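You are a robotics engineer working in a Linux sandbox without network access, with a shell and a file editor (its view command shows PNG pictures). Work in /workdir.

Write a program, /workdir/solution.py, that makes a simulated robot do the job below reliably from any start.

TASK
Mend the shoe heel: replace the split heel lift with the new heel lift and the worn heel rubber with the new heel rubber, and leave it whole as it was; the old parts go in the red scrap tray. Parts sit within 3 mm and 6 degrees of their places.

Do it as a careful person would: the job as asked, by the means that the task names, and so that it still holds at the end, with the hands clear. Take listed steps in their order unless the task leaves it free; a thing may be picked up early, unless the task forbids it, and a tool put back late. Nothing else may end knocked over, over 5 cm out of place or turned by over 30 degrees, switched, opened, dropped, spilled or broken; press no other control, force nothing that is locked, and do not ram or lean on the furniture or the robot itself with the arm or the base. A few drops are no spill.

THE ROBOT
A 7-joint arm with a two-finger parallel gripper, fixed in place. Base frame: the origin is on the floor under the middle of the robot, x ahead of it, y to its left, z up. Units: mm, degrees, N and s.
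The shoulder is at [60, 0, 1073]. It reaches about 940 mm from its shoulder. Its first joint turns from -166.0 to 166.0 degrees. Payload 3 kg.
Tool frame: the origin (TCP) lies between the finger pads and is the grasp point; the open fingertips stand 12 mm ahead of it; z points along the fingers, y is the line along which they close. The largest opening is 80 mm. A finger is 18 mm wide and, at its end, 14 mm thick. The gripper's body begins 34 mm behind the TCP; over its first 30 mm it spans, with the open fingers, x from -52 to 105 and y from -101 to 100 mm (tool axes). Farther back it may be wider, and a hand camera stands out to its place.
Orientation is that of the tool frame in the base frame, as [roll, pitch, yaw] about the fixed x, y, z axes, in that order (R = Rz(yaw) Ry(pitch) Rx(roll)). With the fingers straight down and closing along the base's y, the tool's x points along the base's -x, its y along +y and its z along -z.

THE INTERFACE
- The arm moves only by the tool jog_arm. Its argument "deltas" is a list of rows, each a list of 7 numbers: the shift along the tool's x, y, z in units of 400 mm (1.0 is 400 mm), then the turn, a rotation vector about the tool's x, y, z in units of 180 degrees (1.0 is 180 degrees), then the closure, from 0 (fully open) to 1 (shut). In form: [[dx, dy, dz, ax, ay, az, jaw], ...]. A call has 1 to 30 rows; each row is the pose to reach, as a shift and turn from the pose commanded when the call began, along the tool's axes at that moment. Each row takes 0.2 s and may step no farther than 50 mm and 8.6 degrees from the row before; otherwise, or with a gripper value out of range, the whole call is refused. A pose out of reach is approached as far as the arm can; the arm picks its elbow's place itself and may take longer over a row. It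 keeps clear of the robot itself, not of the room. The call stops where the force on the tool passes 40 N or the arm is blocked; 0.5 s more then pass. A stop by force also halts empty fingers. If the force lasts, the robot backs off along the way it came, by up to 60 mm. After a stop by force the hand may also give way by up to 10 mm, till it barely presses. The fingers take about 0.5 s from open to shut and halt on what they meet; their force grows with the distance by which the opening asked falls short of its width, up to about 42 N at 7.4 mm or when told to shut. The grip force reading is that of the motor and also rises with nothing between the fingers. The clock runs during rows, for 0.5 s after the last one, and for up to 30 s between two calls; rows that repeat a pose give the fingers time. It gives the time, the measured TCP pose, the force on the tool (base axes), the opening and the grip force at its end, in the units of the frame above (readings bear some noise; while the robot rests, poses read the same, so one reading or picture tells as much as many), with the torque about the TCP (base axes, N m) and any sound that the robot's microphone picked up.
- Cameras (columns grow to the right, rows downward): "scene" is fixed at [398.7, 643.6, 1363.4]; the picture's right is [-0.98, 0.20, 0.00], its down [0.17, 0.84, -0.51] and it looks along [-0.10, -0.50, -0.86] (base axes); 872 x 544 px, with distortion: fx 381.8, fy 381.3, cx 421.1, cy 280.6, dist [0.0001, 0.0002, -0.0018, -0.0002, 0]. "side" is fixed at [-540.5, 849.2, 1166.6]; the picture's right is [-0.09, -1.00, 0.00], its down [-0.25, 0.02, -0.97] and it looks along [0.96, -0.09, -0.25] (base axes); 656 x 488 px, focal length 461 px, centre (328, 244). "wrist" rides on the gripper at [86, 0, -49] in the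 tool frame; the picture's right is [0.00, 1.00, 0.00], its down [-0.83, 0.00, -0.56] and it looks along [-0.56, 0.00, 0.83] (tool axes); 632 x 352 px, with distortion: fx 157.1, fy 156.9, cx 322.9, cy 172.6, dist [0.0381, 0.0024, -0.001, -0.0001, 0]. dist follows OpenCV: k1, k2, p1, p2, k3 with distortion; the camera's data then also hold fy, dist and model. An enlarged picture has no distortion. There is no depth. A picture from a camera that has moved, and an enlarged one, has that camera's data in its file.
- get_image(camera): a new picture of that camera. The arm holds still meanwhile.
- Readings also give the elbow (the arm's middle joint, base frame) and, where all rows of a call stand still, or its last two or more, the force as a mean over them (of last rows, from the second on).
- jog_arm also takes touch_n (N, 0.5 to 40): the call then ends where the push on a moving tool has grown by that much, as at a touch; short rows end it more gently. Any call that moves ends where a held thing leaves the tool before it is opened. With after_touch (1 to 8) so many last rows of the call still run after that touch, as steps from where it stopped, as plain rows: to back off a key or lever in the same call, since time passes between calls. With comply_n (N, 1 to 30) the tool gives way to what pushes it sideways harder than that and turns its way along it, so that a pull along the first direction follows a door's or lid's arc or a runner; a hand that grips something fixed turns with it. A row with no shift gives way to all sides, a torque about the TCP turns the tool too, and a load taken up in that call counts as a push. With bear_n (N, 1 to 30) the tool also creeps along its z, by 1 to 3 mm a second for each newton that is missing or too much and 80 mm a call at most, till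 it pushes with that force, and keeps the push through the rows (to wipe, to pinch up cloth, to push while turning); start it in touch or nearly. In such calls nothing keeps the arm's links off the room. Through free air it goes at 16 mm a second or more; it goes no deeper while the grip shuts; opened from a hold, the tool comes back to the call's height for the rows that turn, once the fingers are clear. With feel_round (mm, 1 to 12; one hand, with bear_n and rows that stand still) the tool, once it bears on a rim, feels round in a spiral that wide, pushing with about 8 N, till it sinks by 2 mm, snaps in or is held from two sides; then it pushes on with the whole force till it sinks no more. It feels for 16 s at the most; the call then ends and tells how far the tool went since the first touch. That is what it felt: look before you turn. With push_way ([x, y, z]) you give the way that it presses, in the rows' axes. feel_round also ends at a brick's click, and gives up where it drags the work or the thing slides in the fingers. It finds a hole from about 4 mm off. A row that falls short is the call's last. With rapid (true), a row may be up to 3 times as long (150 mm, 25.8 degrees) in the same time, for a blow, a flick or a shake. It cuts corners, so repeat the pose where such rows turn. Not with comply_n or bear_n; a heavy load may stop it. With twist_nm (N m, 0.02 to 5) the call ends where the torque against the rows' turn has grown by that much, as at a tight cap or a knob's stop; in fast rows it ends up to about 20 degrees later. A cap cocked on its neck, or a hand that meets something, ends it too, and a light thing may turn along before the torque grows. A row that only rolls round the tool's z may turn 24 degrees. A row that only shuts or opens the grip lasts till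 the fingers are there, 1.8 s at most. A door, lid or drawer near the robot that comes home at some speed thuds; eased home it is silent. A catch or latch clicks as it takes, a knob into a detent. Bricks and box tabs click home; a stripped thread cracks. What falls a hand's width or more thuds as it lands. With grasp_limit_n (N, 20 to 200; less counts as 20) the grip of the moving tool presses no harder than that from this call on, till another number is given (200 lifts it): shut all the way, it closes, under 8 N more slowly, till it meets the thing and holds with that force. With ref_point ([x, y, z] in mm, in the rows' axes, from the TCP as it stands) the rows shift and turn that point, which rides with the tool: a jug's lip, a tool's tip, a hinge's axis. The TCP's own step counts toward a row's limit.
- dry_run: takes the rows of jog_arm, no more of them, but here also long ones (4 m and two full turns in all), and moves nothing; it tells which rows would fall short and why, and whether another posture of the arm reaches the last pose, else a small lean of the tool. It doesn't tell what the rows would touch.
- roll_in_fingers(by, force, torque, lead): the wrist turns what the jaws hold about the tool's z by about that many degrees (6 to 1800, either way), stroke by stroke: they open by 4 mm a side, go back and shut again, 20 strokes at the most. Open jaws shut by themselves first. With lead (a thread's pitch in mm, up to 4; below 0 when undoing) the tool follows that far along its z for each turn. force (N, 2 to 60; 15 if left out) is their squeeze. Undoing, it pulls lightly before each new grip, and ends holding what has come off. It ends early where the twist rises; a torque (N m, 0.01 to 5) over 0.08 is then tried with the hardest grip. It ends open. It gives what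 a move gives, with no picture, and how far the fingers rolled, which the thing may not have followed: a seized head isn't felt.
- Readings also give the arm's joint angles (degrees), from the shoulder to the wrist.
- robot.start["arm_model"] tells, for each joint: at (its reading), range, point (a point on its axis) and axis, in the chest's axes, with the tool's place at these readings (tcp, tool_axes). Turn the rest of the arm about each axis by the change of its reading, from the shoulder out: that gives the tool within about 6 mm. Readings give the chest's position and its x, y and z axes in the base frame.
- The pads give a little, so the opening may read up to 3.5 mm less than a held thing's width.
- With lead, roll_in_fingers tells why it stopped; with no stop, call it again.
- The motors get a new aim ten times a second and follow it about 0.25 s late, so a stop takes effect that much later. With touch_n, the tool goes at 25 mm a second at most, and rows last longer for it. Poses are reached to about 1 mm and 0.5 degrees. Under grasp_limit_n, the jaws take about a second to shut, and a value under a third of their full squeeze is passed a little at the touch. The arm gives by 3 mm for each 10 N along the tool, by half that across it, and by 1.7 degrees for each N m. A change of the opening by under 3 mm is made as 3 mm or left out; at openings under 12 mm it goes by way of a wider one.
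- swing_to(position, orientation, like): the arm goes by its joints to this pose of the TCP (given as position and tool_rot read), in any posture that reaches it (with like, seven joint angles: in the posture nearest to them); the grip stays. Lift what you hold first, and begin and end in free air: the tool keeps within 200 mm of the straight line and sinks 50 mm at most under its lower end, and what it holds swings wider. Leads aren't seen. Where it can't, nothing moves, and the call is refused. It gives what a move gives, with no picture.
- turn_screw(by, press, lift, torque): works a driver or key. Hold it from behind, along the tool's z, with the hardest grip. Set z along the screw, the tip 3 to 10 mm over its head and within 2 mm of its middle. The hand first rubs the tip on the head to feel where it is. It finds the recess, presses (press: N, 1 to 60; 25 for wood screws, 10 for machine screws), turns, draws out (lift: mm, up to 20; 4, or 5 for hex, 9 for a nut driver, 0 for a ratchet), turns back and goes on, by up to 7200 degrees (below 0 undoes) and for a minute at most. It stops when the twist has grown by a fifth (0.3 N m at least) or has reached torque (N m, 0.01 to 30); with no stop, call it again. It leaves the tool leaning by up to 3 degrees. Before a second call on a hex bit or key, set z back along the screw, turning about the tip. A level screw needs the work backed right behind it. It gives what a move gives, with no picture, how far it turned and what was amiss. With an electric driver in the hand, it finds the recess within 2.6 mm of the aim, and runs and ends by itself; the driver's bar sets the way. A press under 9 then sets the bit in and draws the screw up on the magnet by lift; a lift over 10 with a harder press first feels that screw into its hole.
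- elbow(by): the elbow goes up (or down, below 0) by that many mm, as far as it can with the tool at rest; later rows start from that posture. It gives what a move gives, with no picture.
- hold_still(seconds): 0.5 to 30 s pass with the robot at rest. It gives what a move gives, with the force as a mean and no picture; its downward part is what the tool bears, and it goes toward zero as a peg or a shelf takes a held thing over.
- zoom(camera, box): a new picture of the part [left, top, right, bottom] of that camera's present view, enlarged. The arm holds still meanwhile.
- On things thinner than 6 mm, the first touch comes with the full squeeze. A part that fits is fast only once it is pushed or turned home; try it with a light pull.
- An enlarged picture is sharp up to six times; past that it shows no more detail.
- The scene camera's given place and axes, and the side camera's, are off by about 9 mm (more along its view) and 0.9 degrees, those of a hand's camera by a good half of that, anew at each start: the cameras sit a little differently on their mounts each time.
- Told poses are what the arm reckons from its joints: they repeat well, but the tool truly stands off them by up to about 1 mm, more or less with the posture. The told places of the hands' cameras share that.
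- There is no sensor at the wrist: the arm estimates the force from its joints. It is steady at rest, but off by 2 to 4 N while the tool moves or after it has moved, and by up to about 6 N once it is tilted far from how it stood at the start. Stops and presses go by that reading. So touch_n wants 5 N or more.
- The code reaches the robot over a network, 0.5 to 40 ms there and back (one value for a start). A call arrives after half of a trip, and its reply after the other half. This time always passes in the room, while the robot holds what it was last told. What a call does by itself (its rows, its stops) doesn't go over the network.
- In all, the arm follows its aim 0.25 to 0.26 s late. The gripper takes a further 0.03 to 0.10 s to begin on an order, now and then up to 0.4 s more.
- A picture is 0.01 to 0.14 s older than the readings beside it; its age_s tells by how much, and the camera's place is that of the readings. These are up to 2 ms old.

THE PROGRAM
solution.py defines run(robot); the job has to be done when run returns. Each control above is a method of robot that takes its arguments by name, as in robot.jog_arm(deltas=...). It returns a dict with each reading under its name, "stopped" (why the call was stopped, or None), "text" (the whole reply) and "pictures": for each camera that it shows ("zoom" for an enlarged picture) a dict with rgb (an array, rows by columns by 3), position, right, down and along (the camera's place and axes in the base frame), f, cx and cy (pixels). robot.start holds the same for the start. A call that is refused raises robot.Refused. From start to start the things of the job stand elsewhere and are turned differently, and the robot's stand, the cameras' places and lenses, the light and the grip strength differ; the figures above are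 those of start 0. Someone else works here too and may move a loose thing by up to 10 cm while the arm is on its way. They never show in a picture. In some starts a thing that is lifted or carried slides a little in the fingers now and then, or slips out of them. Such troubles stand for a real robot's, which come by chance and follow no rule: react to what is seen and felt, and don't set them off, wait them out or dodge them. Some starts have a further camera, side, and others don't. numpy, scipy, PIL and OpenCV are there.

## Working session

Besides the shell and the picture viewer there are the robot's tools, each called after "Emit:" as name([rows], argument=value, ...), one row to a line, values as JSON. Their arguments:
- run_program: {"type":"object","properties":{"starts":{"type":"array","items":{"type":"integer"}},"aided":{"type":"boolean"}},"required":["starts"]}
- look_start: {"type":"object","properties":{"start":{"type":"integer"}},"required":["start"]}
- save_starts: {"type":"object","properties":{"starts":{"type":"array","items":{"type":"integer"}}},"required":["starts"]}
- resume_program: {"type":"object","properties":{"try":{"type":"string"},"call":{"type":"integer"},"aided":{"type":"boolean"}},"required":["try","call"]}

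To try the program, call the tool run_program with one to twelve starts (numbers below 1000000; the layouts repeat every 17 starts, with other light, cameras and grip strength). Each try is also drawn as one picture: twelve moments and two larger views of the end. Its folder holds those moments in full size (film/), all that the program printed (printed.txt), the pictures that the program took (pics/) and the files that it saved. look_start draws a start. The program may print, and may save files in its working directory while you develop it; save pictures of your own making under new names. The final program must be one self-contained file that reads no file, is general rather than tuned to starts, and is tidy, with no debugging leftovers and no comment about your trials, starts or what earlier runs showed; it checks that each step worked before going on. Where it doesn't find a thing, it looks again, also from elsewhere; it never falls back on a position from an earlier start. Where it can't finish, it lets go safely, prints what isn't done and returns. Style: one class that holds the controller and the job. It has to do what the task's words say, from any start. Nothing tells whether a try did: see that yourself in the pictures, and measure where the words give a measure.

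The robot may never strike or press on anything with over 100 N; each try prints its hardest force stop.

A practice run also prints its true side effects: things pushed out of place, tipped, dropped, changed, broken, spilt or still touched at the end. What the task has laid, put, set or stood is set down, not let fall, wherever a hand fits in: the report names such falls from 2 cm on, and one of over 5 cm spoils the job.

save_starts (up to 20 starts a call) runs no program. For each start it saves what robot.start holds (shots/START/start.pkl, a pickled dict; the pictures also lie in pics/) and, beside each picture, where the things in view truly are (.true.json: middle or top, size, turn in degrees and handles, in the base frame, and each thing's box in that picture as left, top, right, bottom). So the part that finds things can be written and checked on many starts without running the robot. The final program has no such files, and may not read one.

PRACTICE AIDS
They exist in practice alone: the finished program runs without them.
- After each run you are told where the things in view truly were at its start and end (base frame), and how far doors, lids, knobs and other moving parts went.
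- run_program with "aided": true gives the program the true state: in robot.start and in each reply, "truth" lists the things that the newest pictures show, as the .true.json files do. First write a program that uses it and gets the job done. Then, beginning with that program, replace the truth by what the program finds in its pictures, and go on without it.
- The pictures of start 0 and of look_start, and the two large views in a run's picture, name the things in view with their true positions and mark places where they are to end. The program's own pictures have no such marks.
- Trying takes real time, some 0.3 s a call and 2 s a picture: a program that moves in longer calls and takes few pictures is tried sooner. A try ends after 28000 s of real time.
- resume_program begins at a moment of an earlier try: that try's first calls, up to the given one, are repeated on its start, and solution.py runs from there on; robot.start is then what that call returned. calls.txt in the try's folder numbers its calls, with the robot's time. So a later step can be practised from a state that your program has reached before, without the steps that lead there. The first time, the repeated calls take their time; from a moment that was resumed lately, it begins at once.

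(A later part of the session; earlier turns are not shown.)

Emit:
run_program(starts=[213,214,215,216,217,218,219,220,221,222])

```text
start 213: the program ran to its end; ended at 354 s after 224 calls; force stops 1, the hardest at 40 N; side effects: none; picture: runs/026_start213/film.png
truly, at the start (base frame, mm): broad heel lift middle [376.0, 463.0, 820.0], turned -45.0 degrees; new heel lift middle [357.0, 546.0, 744.0], turned -12.0 degrees; red heel lift middle [377.0, 461.0, 836.0], turned -45.0 degrees; small heel lift middle [378.0, 461.0, 844.0], turned -45.0 degrees; new heel rubber middle [167.0, 489.0, 744.0], turned 51.0 degrees; split heel lift middle [376.0, 462.0, 828.0], turned -45.0 degrees; worn heel rubber middle [379.0, 460.0, 853.0], turned -45.0 degrees; red scrap tray top [571.0, 218.0, 744.0], turned -45.0 degrees
truly, at the end (base frame, mm): broad heel lift middle [376.0, 463.0, 820.0], turned -45.0 degrees; new heel lift middle [377.0, 462.0, 828.0], turned -45.0 degrees; red heel lift middle [378.0, 461.0, 836.0], turned -45.0 degrees; small heel lift middle [379.0, 461.0, 844.0], turned -45.0 degrees; new heel rubber middle [379.0, 460.0, 853.0], turned -45.0 degrees; split heel lift middle [596.0, 242.0, 748.0], turned 0.0 degrees; worn heel rubber middle [548.0, 196.0, 748.0], turned -89.0 degrees; heel leaflet middle [560.0, 602.0, 873.0], turned -45.0 degrees; red scrap tray middle [571.0, 218.0, 754.0], turned -45.0 degrees
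The heel is mended and the old parts are in the tray.

start 214: the program ran to its end; ended at 411 s after 241 calls; force stops 0; side effects: none; picture: runs/026_start214/film.png
truly, at the start (base frame, mm): broad heel lift middle [375.0, 463.0, 820.0], turned -45.0 degrees; new heel lift middle [196.0, 601.0, 744.0], turned 167.0 degrees; red heel lift middle [377.0, 461.0, 836.0], turned -45.0 degrees; small heel lift middle [378.0, 461.0, 844.0], turned -45.0 degrees; new heel rubber middle [252.0, 519.0, 744.0], turned 33.0 degrees; split heel lift middle [376.0, 462.0, 828.0], turned -45.0 degrees; worn heel rubber middle [379.0, 460.0, 853.0], turned -45.0 degrees; red scrap tray top [571.0, 218.0, 744.0], turned -45.0 degrees
truly, at the end (base frame, mm): broad heel lift middle [376.0, 464.0, 820.0], turned -45.0 degrees; new heel lift middle [376.0, 462.0, 828.0], turned -45.0 degrees; red heel lift middle [378.0, 462.0, 836.0], turned -45.0 degrees; small heel lift middle [379.0, 461.0, 844.0], turned -45.0 degrees; new heel rubber middle [379.0, 460.0, 853.0], turned -45.0 degrees; split heel lift middle [547.0, 201.0, 748.0], turned -90.0 degrees; worn heel rubber middle [595.0, 243.0, 748.0], turned -87.0 degrees; red scrap tray top [573.0, 219.0, 744.0], turned -45.0 degrees; heel leaflet middle [579.0, 538.0, 873.0], turned -50.0 degrees; red scrap tray middle [573.0, 219.0, 754.0], turned -45.0 degrees
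Trouble: the small heel lift is not in the fingers.
Trouble: the new heel rubber is not in the fingers.
The heel is mended and the old parts are in the tray.

start 215: the program ran to its end; ended at 380 s after 232 calls; force stops 0; side effects: none; picture: runs/026_start215/film.png
truly, at the start (base frame, mm): broad heel lift middle [375.0, 463.0, 820.0], turned -45.0 degrees; new heel lift middle [306.0, 582.0, 744.0], turned -66.0 degrees; red heel lift middle [377.0, 461.0, 836.0], turned -45.0 degrees; small heel lift middle [378.0, 461.0, 844.0], turned -45.0 degrees; new heel rubber middle [175.0, 516.0, 744.0], turned 126.0 degrees; split heel lift middle [376.0, 462.0, 828.0], turned -45.0 degrees; worn heel rubber middle [379.0, 460.0, 853.0], turned -45.0 degrees; red scrap tray top [571.0, 218.0, 744.0], turned -45.0 degrees
truly, at the end (base frame, mm): broad heel lift middle [375.0, 463.0, 820.0], turned -45.0 degrees; new heel lift middle [376.0, 462.0, 828.0], turned -45.0 degrees; red heel lift middle [377.0, 461.0, 836.0], turned -45.0 degrees; small heel lift middle [378.0, 461.0, 844.0], turned -45.0 degrees; new heel rubber middle [379.0, 460.0, 853.0], turned -45.0 degrees; split heel lift middle [547.0, 201.0, 748.0], turned -90.0 degrees; worn heel rubber middle [596.0, 245.0, 748.0], turned -89.0 degrees; red scrap tray top [571.0, 218.0, 744.0], turned -45.0 degrees; heel leaflet middle [527.0, 615.0, 873.0], turned -51.0 degrees; red scrap tray middle [571.0, 218.0, 754.0], turned -45.0 degrees
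The heel is mended and the old parts are in the tray.

start 216: the program ran to its end; ended at 375 s after 231 calls; force stops 0; side effects: none; picture: runs/026_start216/film.png
truly, at the start (base frame, mm): broad heel lift middle [270.0, 569.0, 820.0], turned -45.0 degrees; new heel lift middle [131.0, 659.0, 744.0], turned -88.0 degrees; red heel lift middle [271.0, 567.0, 836.0], turned -45.0 degrees; small heel lift middle [272.0, 567.0, 844.0], turned -45.0 degrees; new heel rubber middle [142.0, 539.0, 744.0], turned -102.0 degrees; split heel lift middle [270.0, 568.0, 828.0], turned -45.0 degrees; worn heel rubber middle [273.0, 566.0, 853.0], turned -45.0 degrees; red scrap tray top [465.0, 324.0, 744.0], turned -45.0 degrees
truly, at the end (base frame, mm): broad heel lift middle [269.0, 569.0, 820.0], turned -45.0 degrees; new heel lift middle [271.0, 568.0, 828.0], turned -45.0 degrees; red heel lift middle [271.0, 567.0, 836.0], turned -45.0 degrees; small heel lift middle [273.0, 566.0, 844.0], turned -45.0 degrees; new heel rubber middle [273.0, 566.0, 853.0], turned -45.0 degrees; split heel lift middle [486.0, 350.0, 748.0], turned -1.0 degrees; worn heel rubber middle [441.0, 301.0, 748.0], turned -89.0 degrees; red scrap tray top [465.0, 324.0, 744.0], turned -45.0 degrees; heel leaflet middle [477.0, 630.0, 873.0], turned -38.0 degrees; red scrap tray middle [465.0, 324.0, 754.0], turned -45.0 degrees
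The heel is mended and the old parts are in the tray.

start 217: the program ran to its end; ended at 382 s after 234 calls; force stops 0; side effects: none; picture: runs/026_start217/film.png
truly, at the start (base frame, mm): broad heel lift middle [446.0, 604.0, 820.0], turned -45.0 degrees; new heel lift middle [404.0, 706.0, 744.0], turned 0.0 degrees; red heel lift middle [448.0, 603.0, 836.0], turned -45.0 degrees; small heel lift middle [449.0, 602.0, 844.0], turned -45.0 degrees; new heel rubber middle [330.0, 542.0, 744.0], turned 88.0 degrees; split heel lift middle [447.0, 604.0, 828.0], turned -45.0 degrees; worn heel rubber middle [450.0, 601.0, 853.0], turned -45.0 degrees; red scrap tray top [642.0, 359.0, 744.0], turned -45.0 degrees; red scrap tray middle [642.0, 359.0, 754.0], turned -45.0 degrees
truly, at the end (base frame, mm): broad heel lift middle [446.0, 604.0, 820.0], turned -45.0 degrees; new heel lift middle [447.0, 604.0, 828.0], turned -45.0 degrees; red heel lift middle [449.0, 603.0, 836.0], turned -45.0 degrees; small heel lift middle [449.0, 602.0, 844.0], turned -45.0 degrees; new heel rubber middle [450.0, 601.0, 853.0], turned -45.0 degrees; split heel lift middle [663.0, 386.0, 748.0], turned 0.0 degrees; worn heel rubber middle [616.0, 335.0, 748.0], turned 0.0 degrees; heel leaflet middle [631.0, 744.0, 873.0], turned -45.0 degrees; red scrap tray middle [642.0, 359.0, 754.0], turned -45.0 degrees
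The heel is mended and the old parts are in the tray.

start 218: the program ran to its end; ended at 410 s after 242 calls; force stops 0; side effects: none; picture: runs/026_start218/film.png
truly, at the start (base frame, mm): broad heel lift middle [446.0, 534.0, 820.0], turned -45.0 degrees; new heel lift middle [256.0, 580.0, 744.0], turned -113.0 degrees; red heel lift middle [448.0, 532.0, 836.0], turned -45.0 degrees; small heel lift middle [449.0, 531.0, 844.0], turned -45.0 degrees; new heel rubber middle [430.0, 603.0, 744.0], turned 76.0 degrees; split heel lift middle [447.0, 533.0, 828.0], turned -45.0 degrees; worn heel rubber middle [450.0, 530.0, 853.0], turned -45.0 degrees; red scrap tray top [642.0, 288.0, 744.0], turned -45.0 degrees
truly, at the end (base frame, mm): broad heel lift middle [446.0, 534.0, 820.0], turned -45.0 degrees; new heel lift middle [447.0, 533.0, 828.0], turned -45.0 degrees; red heel lift middle [448.0, 532.0, 836.0], turned -45.0 degrees; small heel lift middle [449.0, 531.0, 844.0], turned -45.0 degrees; new heel rubber middle [450.0, 530.0, 853.0], turned -45.0 degrees; split heel lift middle [613.0, 266.0, 748.0], turned -105.0 degrees; worn heel rubber middle [664.0, 315.0, 748.0], turned -90.0 degrees; red scrap tray top [641.0, 288.0, 744.0], turned -45.0 degrees; heel leaflet middle [589.0, 698.0, 873.0], turned -42.0 degrees; red scrap tray middle [641.0, 288.0, 754.0], turned -45.0 degrees
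The heel is mended and the old parts are in the tray.

start 219: the program ran to its end; ended at 414 s after 250 calls; force stops 0; side effects: none; picture: runs/026_start219/film.png
truly, at the start (base frame, mm): broad heel lift middle [305.0, 463.0, 820.0], turned -45.0 degrees; new heel lift middle [112.0, 593.0, 744.0], turned 77.0 degrees; red heel lift middle [307.0, 461.0, 836.0], turned -45.0 degrees; small heel lift middle [307.0, 461.0, 844.0], turned -45.0 degrees; new heel rubber middle [281.0, 542.0, 744.0], turned -158.0 degrees; split heel lift middle [306.0, 462.0, 828.0], turned -45.0 degrees; worn heel rubber middle [308.0, 460.0, 853.0], turned -45.0 degrees; red scrap tray top [501.0, 218.0, 744.0], turned -45.0 degrees
truly, at the end (base frame, mm): broad heel lift middle [305.0, 463.0, 820.0], turned -45.0 degrees; new heel lift middle [306.0, 462.0, 828.0], turned -45.0 degrees; red heel lift middle [307.0, 461.0, 836.0], turned -45.0 degrees; small heel lift middle [308.0, 461.0, 844.0], turned -45.0 degrees; new heel rubber middle [308.0, 460.0, 853.0], turned -45.0 degrees; split heel lift middle [522.0, 245.0, 748.0], turned 0.0 degrees; worn heel rubber middle [478.0, 195.0, 748.0], turned -90.0 degrees; red scrap tray top [501.0, 218.0, 744.0], turned -45.0 degrees; heel leaflet middle [537.0, 551.0, 873.0], turned -46.0 degrees; red scrap tray middle [501.0, 218.0, 754.0], turned -45.0 degrees
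The heel is mended and the old parts are in the tray.

start 220: the program ran to its end; ended at 386 s after 244 calls; force stops 0; side effects: none; picture: runs/026_start220/film.png
truly, at the start (base frame, mm): broad heel lift middle [376.0, 604.0, 820.0], turned -45.0 degrees; new heel lift middle [186.0, 715.0, 744.0], turned -35.0 degrees; red heel lift middle [377.0, 603.0, 836.0], turned -45.0 degrees; small heel lift middle [378.0, 602.0, 844.0], turned -45.0 degrees; new heel rubber middle [270.0, 543.0, 744.0], turned -24.0 degrees; split heel lift middle [376.0, 604.0, 828.0], turned -45.0 degrees; worn heel rubber middle [379.0, 601.0, 853.0], turned -45.0 degrees; red scrap tray top [571.0, 359.0, 744.0], turned -45.0 degrees; red scrap tray middle [571.0, 359.0, 754.0], turned -45.0 degrees
truly, at the end (base frame, mm): broad heel lift middle [376.0, 604.0, 820.0], turned -45.0 degrees; new heel lift middle [377.0, 604.0, 828.0], turned -45.0 degrees; red heel lift middle [378.0, 603.0, 836.0], turned -45.0 degrees; small heel lift middle [379.0, 602.0, 844.0], turned -45.0 degrees; new heel rubber middle [379.0, 601.0, 853.0], turned -45.0 degrees; split heel lift middle [592.0, 387.0, 748.0], turned 0.0 degrees; worn heel rubber middle [547.0, 338.0, 748.0], turned -90.0 degrees; red scrap tray top [571.0, 359.0, 744.0], turned -45.0 degrees; heel leaflet middle [582.0, 684.0, 873.0], turned -46.0 degrees; red scrap tray middle [571.0, 359.0, 754.0], turned -45.0 degrees
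Trouble: the new heel lift is not in the fingers.
The heel is mended and the old parts are in the tray.

start 221: the program ran to its end; ended at 360 s after 219 calls; force stops 0; side effects: none; picture: runs/026_start221/film.png
truly, at the start (base frame, mm): broad heel lift middle [411.0, 640.0, 820.0], turned -45.0 degrees; new heel lift middle [196.0, 694.0, 744.0], turned 51.0 degrees; red heel lift middle [413.0, 638.0, 836.0], turned -45.0 degrees; small heel lift middle [414.0, 637.0, 844.0], turned -45.0 degrees; new heel rubber middle [299.0, 648.0, 744.0], turned -159.0 degrees; split heel lift middle [412.0, 639.0, 828.0], turned -45.0 degrees; worn heel rubber middle [414.0, 636.0, 853.0], turned -45.0 degrees; red scrap tray top [607.0, 394.0, 744.0], turned -45.0 degrees; red scrap tray middle [607.0, 394.0, 754.0], turned -45.0 degrees
truly, at the end (base frame, mm): broad heel lift middle [411.0, 640.0, 820.0], turned -45.0 degrees; new heel lift middle [412.0, 639.0, 828.0], turned -45.0 degrees; red heel lift middle [413.0, 638.0, 836.0], turned -45.0 degrees; small heel lift middle [414.0, 637.0, 844.0], turned -45.0 degrees; new heel rubber middle [414.0, 636.0, 853.0], turned -45.0 degrees; split heel lift middle [628.0, 421.0, 748.0], turned 0.0 degrees; worn heel rubber middle [583.0, 371.0, 748.0], turned -90.0 degrees; red scrap tray top [607.0, 394.0, 744.0], turned -45.0 degrees; heel leaflet middle [542.0, 805.0, 873.0], turned -38.0 degrees; red scrap tray middle [607.0, 394.0, 754.0], turned -45.0 degrees
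The heel is mended and the old parts are in the tray.

start 222: the program ran to its end; ended at 417 s after 253 calls; force stops 0; side effects: none; picture: runs/026_start222/film.png
truly, at the start (base frame, mm): broad heel lift middle [411.0, 569.0, 820.0], turned -45.0 degrees; new heel lift middle [328.0, 661.0, 744.0], turned -66.0 degrees; red heel lift middle [413.0, 568.0, 836.0], turned -45.0 degrees; small heel lift middle [413.0, 567.0, 844.0], turned -45.0 degrees; new heel rubber middle [318.0, 538.0, 744.0], turned 171.0 degrees; split heel lift middle [412.0, 568.0, 828.0], turned -45.0 degrees; worn heel rubber middle [414.0, 566.0, 853.0], turned -45.0 degrees; red scrap tray top [607.0, 324.0, 744.0], turned -45.0 degrees; red scrap tray middle [607.0, 324.0, 754.0], turned -45.0 degrees
truly, at the end (base frame, mm): broad heel lift middle [411.0, 569.0, 820.0], turned -45.0 degrees; new heel lift middle [412.0, 568.0, 828.0], turned -45.0 degrees; red heel lift middle [413.0, 567.0, 836.0], turned -45.0 degrees; small heel lift middle [414.0, 567.0, 844.0], turned -45.0 degrees; new heel rubber middle [414.0, 566.0, 853.0], turned -45.0 degrees; split heel lift middle [581.0, 302.0, 748.0], turned -105.0 degrees; worn heel rubber middle [628.0, 346.0, 748.0], turned -13.0 degrees; red scrap tray top [607.0, 324.0, 744.0], turned -45.0 degrees; heel leaflet middle [526.0, 743.0, 873.0], turned -43.0 degrees; red scrap tray middle [607.0, 324.0, 754.0], turned -45.0 degrees
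Trouble: the worn heel rubber is not in the fingers.
The heel is mended and the old parts are in the tray.
```

```bash
cd /workdir && wc -l solution.py && python -m pyflakes solution.py; grep -n "open(\|np.load\|pickle\|imwrite\|truth" solution.py; ls runs | tail -15; grep -n -i "force\|stop" runs/026_start213/calls.txt | head -40; cat runs/026_start213/printed.txt
```

```text
1326 solution.py
025_start20
025_start24
025_start26
025_start30
025_start33
026_start213
026_start214
026_start215
026_start216
026_start217
026_start218
026_start219
026_start220
026_start221
026_start222
The heel is mended and the old parts are in the tray.
python3.13: No module named pyflakes
```

View /workdir/runs/026_start214/film.png

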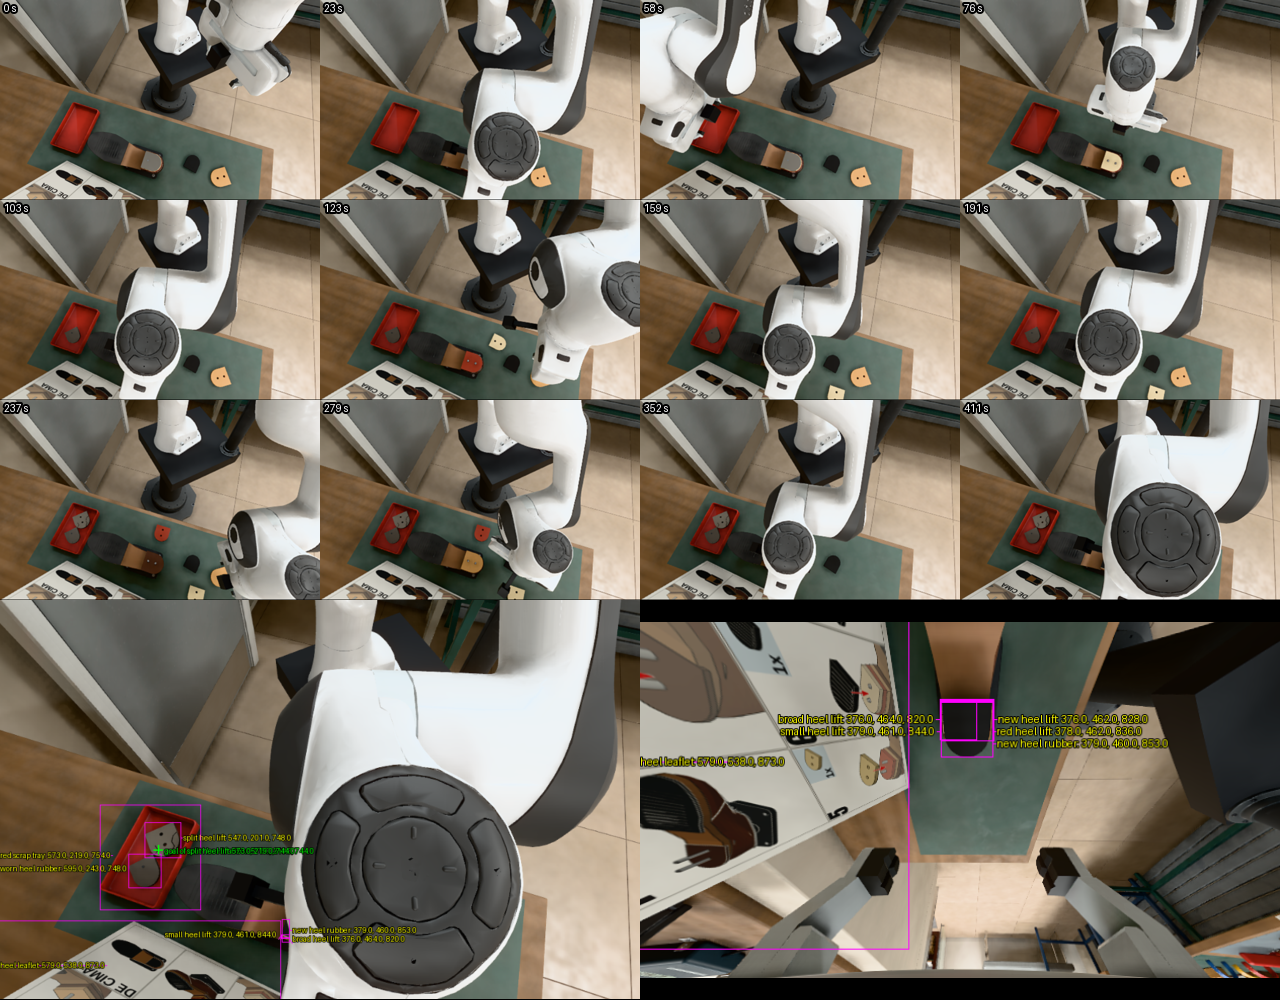

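```bash
cd /workdir && ls runs/026_start213; head -30 runs/026_start213/calls.txt; wc -l runs/026_start213/calls.txt; cat build.sh 2>/dev/null || cat dev/build.sh; python - <<'E'
import ast,sys
src=open('solution.py').read()
t=ast.parse(src)
names={n.id for n in ast.walk(t) if isinstance(n,ast.Name) and isinstance(n.ctx,ast.Load)}|{n.attr for n in ast.walk(t) if isinstance(n,ast.Attribute)}
for n in ast.walk(t):
    if isinstance(n,(ast.Import,ast.ImportFrom)):
        for a in n.names:
            nm=(a.asname or a.name).split('.')[0]
            print('import',nm,'used' if nm in names else 'UNUSED')
    if isinstance(n,ast.FunctionDef) and n.name not in names and not n.name.startswith('__'):
        print('unused def',n.name)
    if isinstance(n,ast.ClassDef): print('class',n.name)
E
```

```text
calls.txt
film
film.png
pics
printed.txt
solution.py
1 0.0 s zoom
2 0.1 s zoom
3 2.5 s jog_arm
4 2.5 s zoom
5 5.2 s jog_arm
6 5.2 s zoom
7 10.7 s jog_arm
8 10.7 s zoom
9 12.6 s jog_arm
10 12.6 s zoom
11 15.1 s jog_arm
12 15.1 s zoom
13 17.6 s jog_arm
14 17.6 s zoom
15 20.1 s jog_arm
16 20.1 s zoom
17 22.6 s jog_arm
18 22.6 s zoom
19 24.3 s jog_arm
20 26.0 s jog_arm
21 29.7 s jog_arm
22 30.4 s jog_arm
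23 32.9 s jog_arm
24 34.2 s jog_arm
25 35.7 s jog_arm
26 38.2 s jog_arm
27 38.2 s zoom
28 40.1 s jog_arm
29 40.1 s zoom
30 43.6 s jog_arm
224 runs/026_start213/calls.txt
#!/bin/bash
cd /workdir/dev && cat src/a_head.py src/b_arm.py src/c_eyes.py src/d_plan.py src/e_job.py > final.py
if [ "$1" = final ]; then cp final.py ../solution.py; else cat final.py wrap.py | sed "s/FUZZRATE/${1:-0}/" > ../solution.py; fi
python3 -m py_compile ../solution.py && rm -rf ../__pycache__; python3 -m pyflakes final.py 2>/dev/null; wc -l final.py
import itertools used
import partial used
import cv2 used
import np used
import inv used
import norm used
import Rotation used
class HeelMender
unused def run
```

Emit:
run_program(starts=[223,224,225,226,227,228,229])

```text
start 223: the program ran to its end; ended at 389 s after 235 calls; force stops 0; side effects: none; picture: runs/027_start223/film.png
truly, at the start (base frame, mm): broad heel lift middle [411.0, 498.0, 820.0], turned -45.0 degrees; new heel lift middle [273.0, 462.0, 744.0], turned 104.0 degrees; red heel lift middle [413.0, 497.0, 836.0], turned -45.0 degrees; small heel lift middle [413.0, 496.0, 844.0], turned -45.0 degrees; new heel rubber middle [330.0, 533.0, 744.0], turned -74.0 degrees; split heel lift middle [412.0, 498.0, 828.0], turned -45.0 degrees; worn heel rubber middle [414.0, 495.0, 853.0], turned -45.0 degrees; red scrap tray top [607.0, 253.0, 744.0], turned -45.0 degrees; heel leaflet middle [615.0, 571.0, 873.0], turned -42.0 degrees
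truly, at the end (base frame, mm): broad heel lift middle [411.0, 499.0, 820.0], turned -45.0 degrees; new heel lift middle [412.0, 498.0, 828.0], turned -45.0 degrees; red heel lift middle [413.0, 496.0, 836.0], turned -45.0 degrees; small heel lift middle [413.0, 496.0, 844.0], turned -45.0 degrees; new heel rubber middle [414.0, 495.0, 853.0], turned -45.0 degrees; split heel lift middle [626.0, 280.0, 748.0], turned 0.0 degrees; worn heel rubber middle [582.0, 231.0, 748.0], turned -90.0 degrees; heel leaflet middle [615.0, 571.0, 873.0], turned -42.0 degrees; red scrap tray middle [607.0, 253.0, 754.0], turned -45.0 degrees
The heel is mended and the old parts are in the tray.

start 224: the program ran to its end; ended at 453 s after 262 calls; force stops 0; side effects: none; picture: runs/027_start224/film.png
truly, at the start (base frame, mm): broad heel lift middle [340.0, 499.0, 820.0], turned -45.0 degrees; new heel lift middle [337.0, 378.0, 744.0], turned -87.0 degrees; red heel lift middle [342.0, 497.0, 836.0], turned -45.0 degrees; small heel lift middle [343.0, 496.0, 844.0], turned -45.0 degrees; new heel rubber middle [235.0, 555.0, 744.0], turned 85.0 degrees; split heel lift middle [341.0, 498.0, 828.0], turned -45.0 degrees; worn heel rubber middle [344.0, 495.0, 853.0], turned -45.0 degrees; red scrap tray top [536.0, 253.0, 744.0], turned -45.0 degrees; red scrap tray middle [536.0, 253.0, 754.0], turned -45.0 degrees
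truly, at the end (base frame, mm): broad heel lift middle [340.0, 499.0, 820.0], turned -45.0 degrees; new heel lift middle [341.0, 497.0, 828.0], turned -45.0 degrees; red heel lift middle [342.0, 497.0, 836.0], turned -45.0 degrees; small heel lift middle [342.0, 496.0, 844.0], turned -45.0 degrees; new heel rubber middle [344.0, 495.0, 853.0], turned -45.0 degrees; split heel lift middle [554.0, 278.0, 748.0], turned 0.0 degrees; worn heel rubber middle [512.0, 231.0, 748.0], turned -90.0 degrees; red scrap tray top [536.0, 253.0, 744.0], turned -45.0 degrees; heel leaflet middle [500.0, 657.0, 873.0], turned -44.0 degrees; red scrap tray middle [536.0, 253.0, 754.0], turned -45.0 degrees
The heel is mended and the old parts are in the tray.

start 225: the program ran to its end; ended at 370 s after 236 calls; force stops 0; side effects: none; picture: runs/027_start225/film.png
truly, at the start (base frame, mm): broad heel lift middle [376.0, 534.0, 820.0], turned -45.0 degrees; new heel lift middle [225.0, 547.0, 744.0], turned -49.0 degrees; red heel lift middle [377.0, 532.0, 836.0], turned -45.0 degrees; small heel lift middle [378.0, 531.0, 844.0], turned -45.0 degrees; new heel rubber middle [315.0, 610.0, 744.0], turned -109.0 degrees; split heel lift middle [376.0, 533.0, 828.0], turned -45.0 degrees; worn heel rubber middle [379.0, 530.0, 853.0], turned -45.0 degrees; red scrap tray top [571.0, 288.0, 744.0], turned -45.0 degrees; red scrap tray middle [571.0, 288.0, 754.0], turned -45.0 degrees
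truly, at the end (base frame, mm): broad heel lift middle [375.0, 534.0, 820.0], turned -45.0 degrees; new heel lift middle [377.0, 533.0, 828.0], turned -45.0 degrees; red heel lift middle [377.0, 532.0, 836.0], turned -45.0 degrees; small heel lift middle [378.0, 531.0, 844.0], turned -45.0 degrees; new heel rubber middle [379.0, 530.0, 853.0], turned -45.0 degrees; split heel lift middle [593.0, 314.0, 748.0], turned 0.0 degrees; worn heel rubber middle [547.0, 267.0, 748.0], turned -90.0 degrees; red scrap tray top [571.0, 288.0, 744.0], turned -45.0 degrees; heel leaflet middle [505.0, 685.0, 873.0], turned -42.0 degrees; red scrap tray middle [571.0, 288.0, 754.0], turned -45.0 degrees
The heel is mended and the old parts are in the tray.

start 226: the program ran to its end; ended at 447 s after 268 calls; force stops 0; side effects: none; picture: runs/027_start226/film.png
truly, at the start (base frame, mm): broad heel lift middle [305.0, 605.0, 820.0], turned -45.0 degrees; new heel lift middle [268.0, 744.0, 744.0], turned 108.0 degrees; red heel lift middle [306.0, 603.0, 836.0], turned -45.0 degrees; small heel lift middle [307.0, 602.0, 844.0], turned -45.0 degrees; new heel rubber middle [350.0, 662.0, 744.0], turned 80.0 degrees; split heel lift middle [306.0, 604.0, 828.0], turned -45.0 degrees; worn heel rubber middle [308.0, 601.0, 853.0], turned -45.0 degrees; red scrap tray top [501.0, 359.0, 744.0], turned -45.0 degrees
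truly, at the end (base frame, mm): broad heel lift middle [305.0, 605.0, 820.0], turned -45.0 degrees; new heel lift middle [306.0, 604.0, 828.0], turned -45.0 degrees; red heel lift middle [307.0, 603.0, 836.0], turned -45.0 degrees; small heel lift middle [308.0, 602.0, 844.0], turned -45.0 degrees; new heel rubber middle [308.0, 601.0, 853.0], turned -45.0 degrees; split heel lift middle [523.0, 385.0, 748.0], turned 0.0 degrees; worn heel rubber middle [480.0, 338.0, 748.0], turned -90.0 degrees; red scrap tray top [504.0, 360.0, 744.0], turned -45.0 degrees; heel leaflet middle [489.0, 744.0, 873.0], turned -45.0 degrees; red scrap tray middle [504.0, 360.0, 754.0], turned -45.0 degrees
Trouble: the new heel lift is not in the fingers.
The heel is mended and the old parts are in the tray.

start 227: the program ran to its end; ended at 353 s after 217 calls; force stops 0; side effects: none; picture: runs/027_start227/film.png
truly, at the start (base frame, mm): broad heel lift middle [340.0, 498.0, 820.0], turned -45.0 degrees; new heel lift middle [236.0, 460.0, 744.0], turned 175.0 degrees; red heel lift middle [342.0, 497.0, 836.0], turned -45.0 degrees; small heel lift middle [343.0, 496.0, 844.0], turned -45.0 degrees; new heel rubber middle [203.0, 676.0, 744.0], turned -164.0 degrees; split heel lift middle [341.0, 498.0, 828.0], turned -45.0 degrees; worn heel rubber middle [344.0, 495.0, 853.0], turned -45.0 degrees; red scrap tray top [536.0, 253.0, 744.0], turned -45.0 degrees; red scrap tray middle [536.0, 253.0, 754.0], turned -45.0 degrees; heel leaflet middle [544.0, 590.0, 873.0], turned -50.0 degrees
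truly, at the end (base frame, mm): broad heel lift middle [340.0, 498.0, 820.0], turned -45.0 degrees; new heel lift middle [342.0, 498.0, 828.0], turned -45.0 degrees; red heel lift middle [342.0, 497.0, 836.0], turned -45.0 degrees; small heel lift middle [343.0, 496.0, 844.0], turned -45.0 degrees; new heel rubber middle [344.0, 495.0, 853.0], turned -45.0 degrees; split heel lift middle [560.0, 278.0, 748.0], turned -1.0 degrees; worn heel rubber middle [513.0, 232.0, 748.0], turned -90.0 degrees; red scrap tray top [536.0, 253.0, 744.0], turned -45.0 degrees; heel leaflet middle [544.0, 590.0, 873.0], turned -50.0 degrees; red scrap tray middle [536.0, 253.0, 754.0], turned -45.0 degrees
The heel is mended and the old parts are in the tray.

start 228: the program ran to its end; ended at 466 s after 270 calls; force stops 1, the hardest at 42 N; side effects: none; picture: runs/027_start228/film.png
truly, at the start (base frame, mm): broad heel lift middle [411.0, 640.0, 820.0], turned -45.0 degrees; new heel lift middle [144.0, 761.0, 744.0], turned -119.0 degrees; red heel lift middle [413.0, 638.0, 836.0], turned -45.0 degrees; small heel lift middle [414.0, 637.0, 844.0], turned -45.0 degrees; new heel rubber middle [275.0, 678.0, 744.0], turned -94.0 degrees; split heel lift middle [412.0, 639.0, 828.0], turned -45.0 degrees; worn heel rubber middle [414.0, 636.0, 853.0], turned -45.0 degrees; red scrap tray top [607.0, 394.0, 744.0], turned -45.0 degrees
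truly, at the end (base frame, mm): broad heel lift middle [411.0, 640.0, 820.0], turned -45.0 degrees; new heel lift middle [412.0, 639.0, 828.0], turned -45.0 degrees; red heel lift middle [412.0, 638.0, 836.0], turned -45.0 degrees; small heel lift middle [414.0, 637.0, 844.0], turned -45.0 degrees; new heel rubber middle [414.0, 636.0, 853.0], turned -45.0 degrees; split heel lift middle [625.0, 420.0, 748.0], turned 0.0 degrees; worn heel rubber middle [577.0, 372.0, 748.0], turned -107.0 degrees; red scrap tray top [607.0, 395.0, 744.0], turned -45.0 degrees; heel leaflet middle [509.0, 795.0, 873.0], turned -46.0 degrees; red scrap tray middle [607.0, 395.0, 754.0], turned -45.0 degrees
Trouble: the worn heel rubber is not in the fingers.
Trouble: the worn heel rubber is not in the fingers.
The heel is mended and the old parts are in the tray.

start 229: the program ran to its end; ended at 468 s after 282 calls; force stops 0; side effects: none; picture: runs/027_start229/film.png
truly, at the start (base frame, mm): broad heel lift middle [446.0, 604.0, 820.0], turned -45.0 degrees; new heel lift middle [381.0, 693.0, 744.0], turned -30.0 degrees; red heel lift middle [448.0, 603.0, 836.0], turned -45.0 degrees; small heel lift middle [449.0, 602.0, 844.0], turned -45.0 degrees; new heel rubber middle [271.0, 727.0, 744.0], turned -89.0 degrees; split heel lift middle [447.0, 604.0, 828.0], turned -45.0 degrees; worn heel rubber middle [450.0, 601.0, 853.0], turned -45.0 degrees; red scrap tray top [642.0, 359.0, 744.0], turned -45.0 degrees
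truly, at the end (base frame, mm): broad heel lift middle [446.0, 605.0, 820.0], turned -45.0 degrees; new heel lift middle [448.0, 604.0, 828.0], turned -45.0 degrees; red heel lift middle [448.0, 603.0, 836.0], turned -45.0 degrees; small heel lift middle [449.0, 602.0, 844.0], turned -45.0 degrees; new heel rubber middle [450.0, 601.0, 853.0], turned -44.0 degrees; split heel lift middle [663.0, 386.0, 748.0], turned 0.0 degrees; worn heel rubber middle [618.0, 336.0, 748.0], turned -90.0 degrees; heel leaflet middle [603.0, 754.0, 873.0], turned -45.0 degrees; red scrap tray middle [642.0, 359.0, 754.0], turned -45.0 degrees
Trouble: the red heel lift is not in the fingers.
Trouble: the new heel rubber is not in the fingers.
Trouble: the new heel rubber does not go down to its seat.
The heel is mended and the old parts are in the tray.
```

View /workdir/runs/027_start228/film.png

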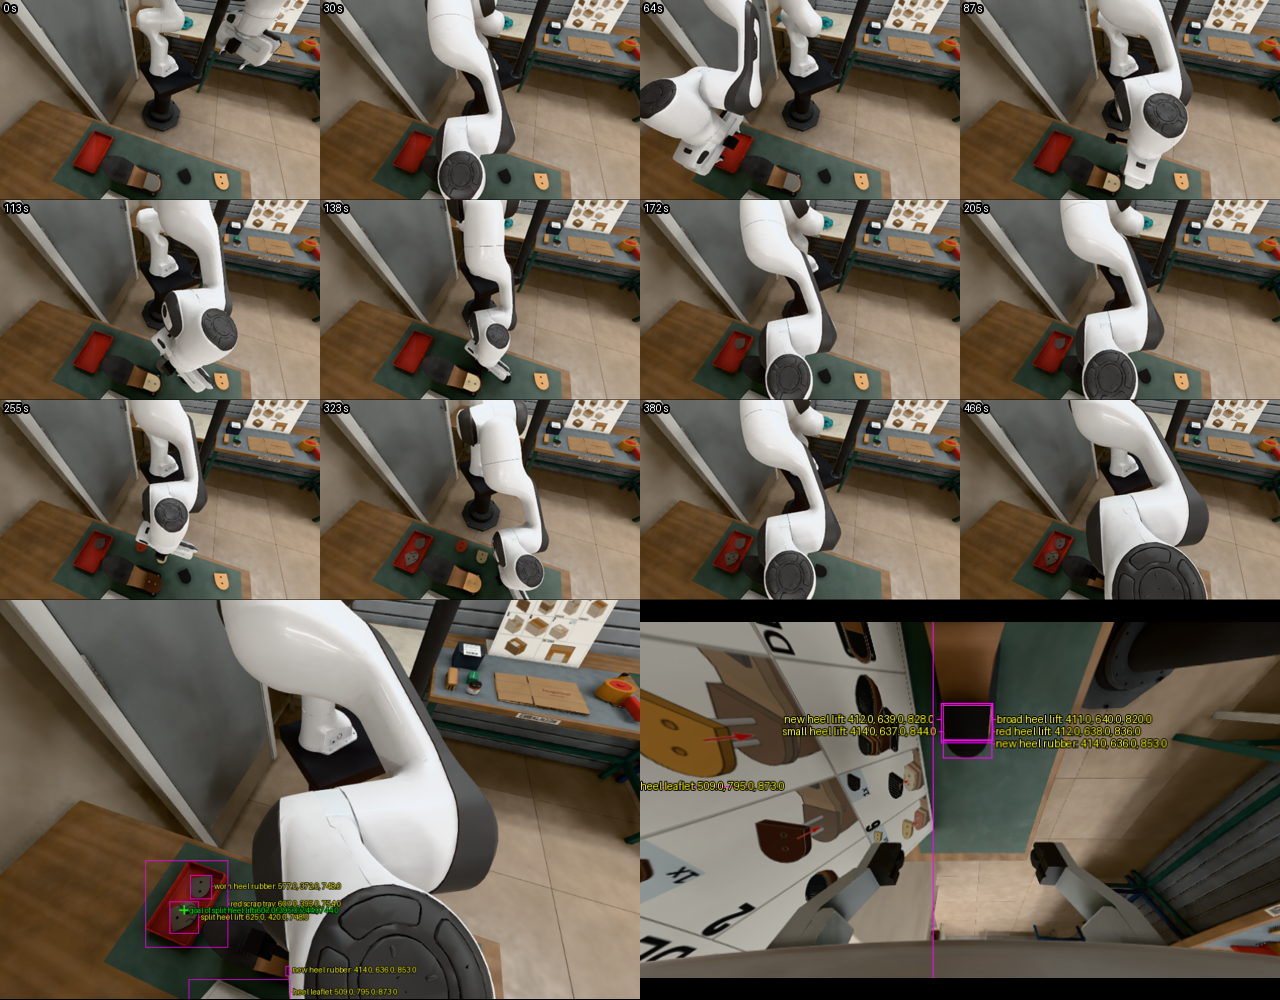

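View /workdir/runs/027_start229/film.png

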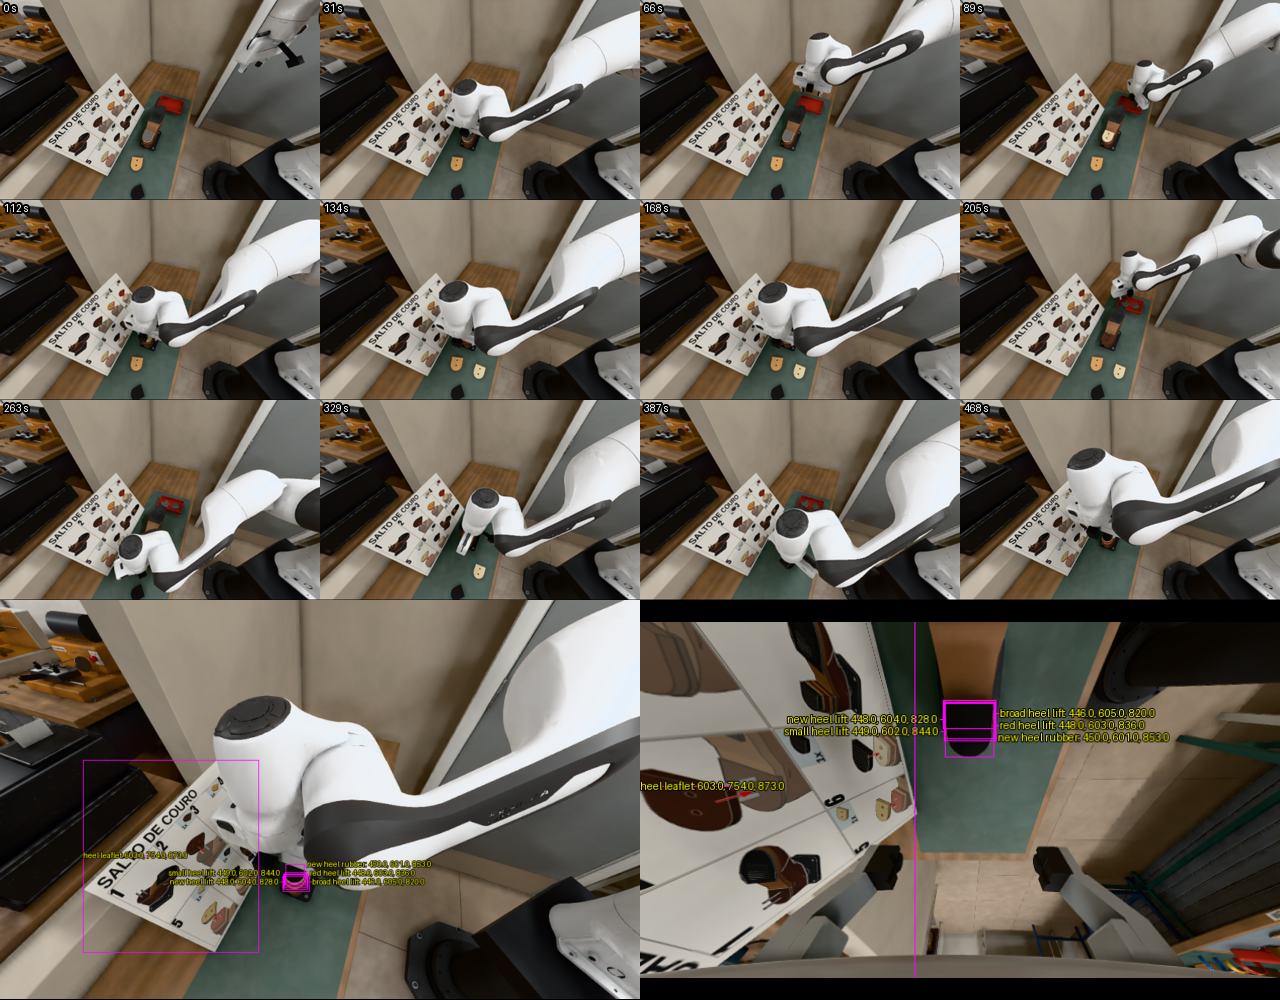

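```bash
cd /workdir && for d in runs/026_start2* runs/027_start2*; do cmp -s solution.py $d/solution.py && s=same || s=DIFFERENT; echo "== $d ($s)"; cat $d/printed.txt; done; grep -n -v "jog_arm$\|zoom$" runs/027_start228/calls.txt runs/026_start213/calls.txt | head -30
```

```text
== runs/026_start213 (same)
The heel is mended and the old parts are in the tray.
== runs/026_start214 (same)
Trouble: the small heel lift is not in the fingers.
Trouble: the new heel rubber is not in the fingers.
The heel is mended and the old parts are in the tray.
== runs/026_start215 (same)
The heel is mended and the old parts are in the tray.
== runs/026_start216 (same)
The heel is mended and the old parts are in the tray.
== runs/026_start217 (same)
The heel is mended and the old parts are in the tray.
== runs/026_start218 (same)
The heel is mended and the old parts are in the tray.
== runs/026_start219 (same)
The heel is mended and the old parts are in the tray.
== runs/026_start220 (same)
Trouble: the new heel lift is not in the fingers.
The heel is mended and the old parts are in the tray.
== runs/026_start221 (same)
The heel is mended and the old parts are in the tray.
== runs/026_start222 (same)
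Trouble: the worn heel rubber is not in the fingers.
The heel is mended and the old parts are in the tray.
== runs/027_start223 (same)
The heel is mended and the old parts are in the tray.
== runs/027_start224 (same)
The heel is mended and the old parts are in the tray.
== runs/027_start225 (same)
The heel is mended and the old parts are in the tray.
== runs/027_start226 (same)
Trouble: the new heel lift is not in the fingers.
The heel is mended and the old parts are in the tray.
== runs/027_start227 (same)
The heel is mended and the old parts are in the tray.
== runs/027_start228 (same)
Trouble: the worn heel rubber is not in the fingers.
Trouble: the worn heel rubber is not in the fingers.
The heel is mended and the old parts are in the tray.
== runs/027_start229 (same)
Trouble: the red heel lift is not in the fingers.
Trouble: the new heel rubber is not in the fingers.
Trouble: the new heel rubber does not go down to its seat.
The heel is mended and the old parts are in the tray.
```

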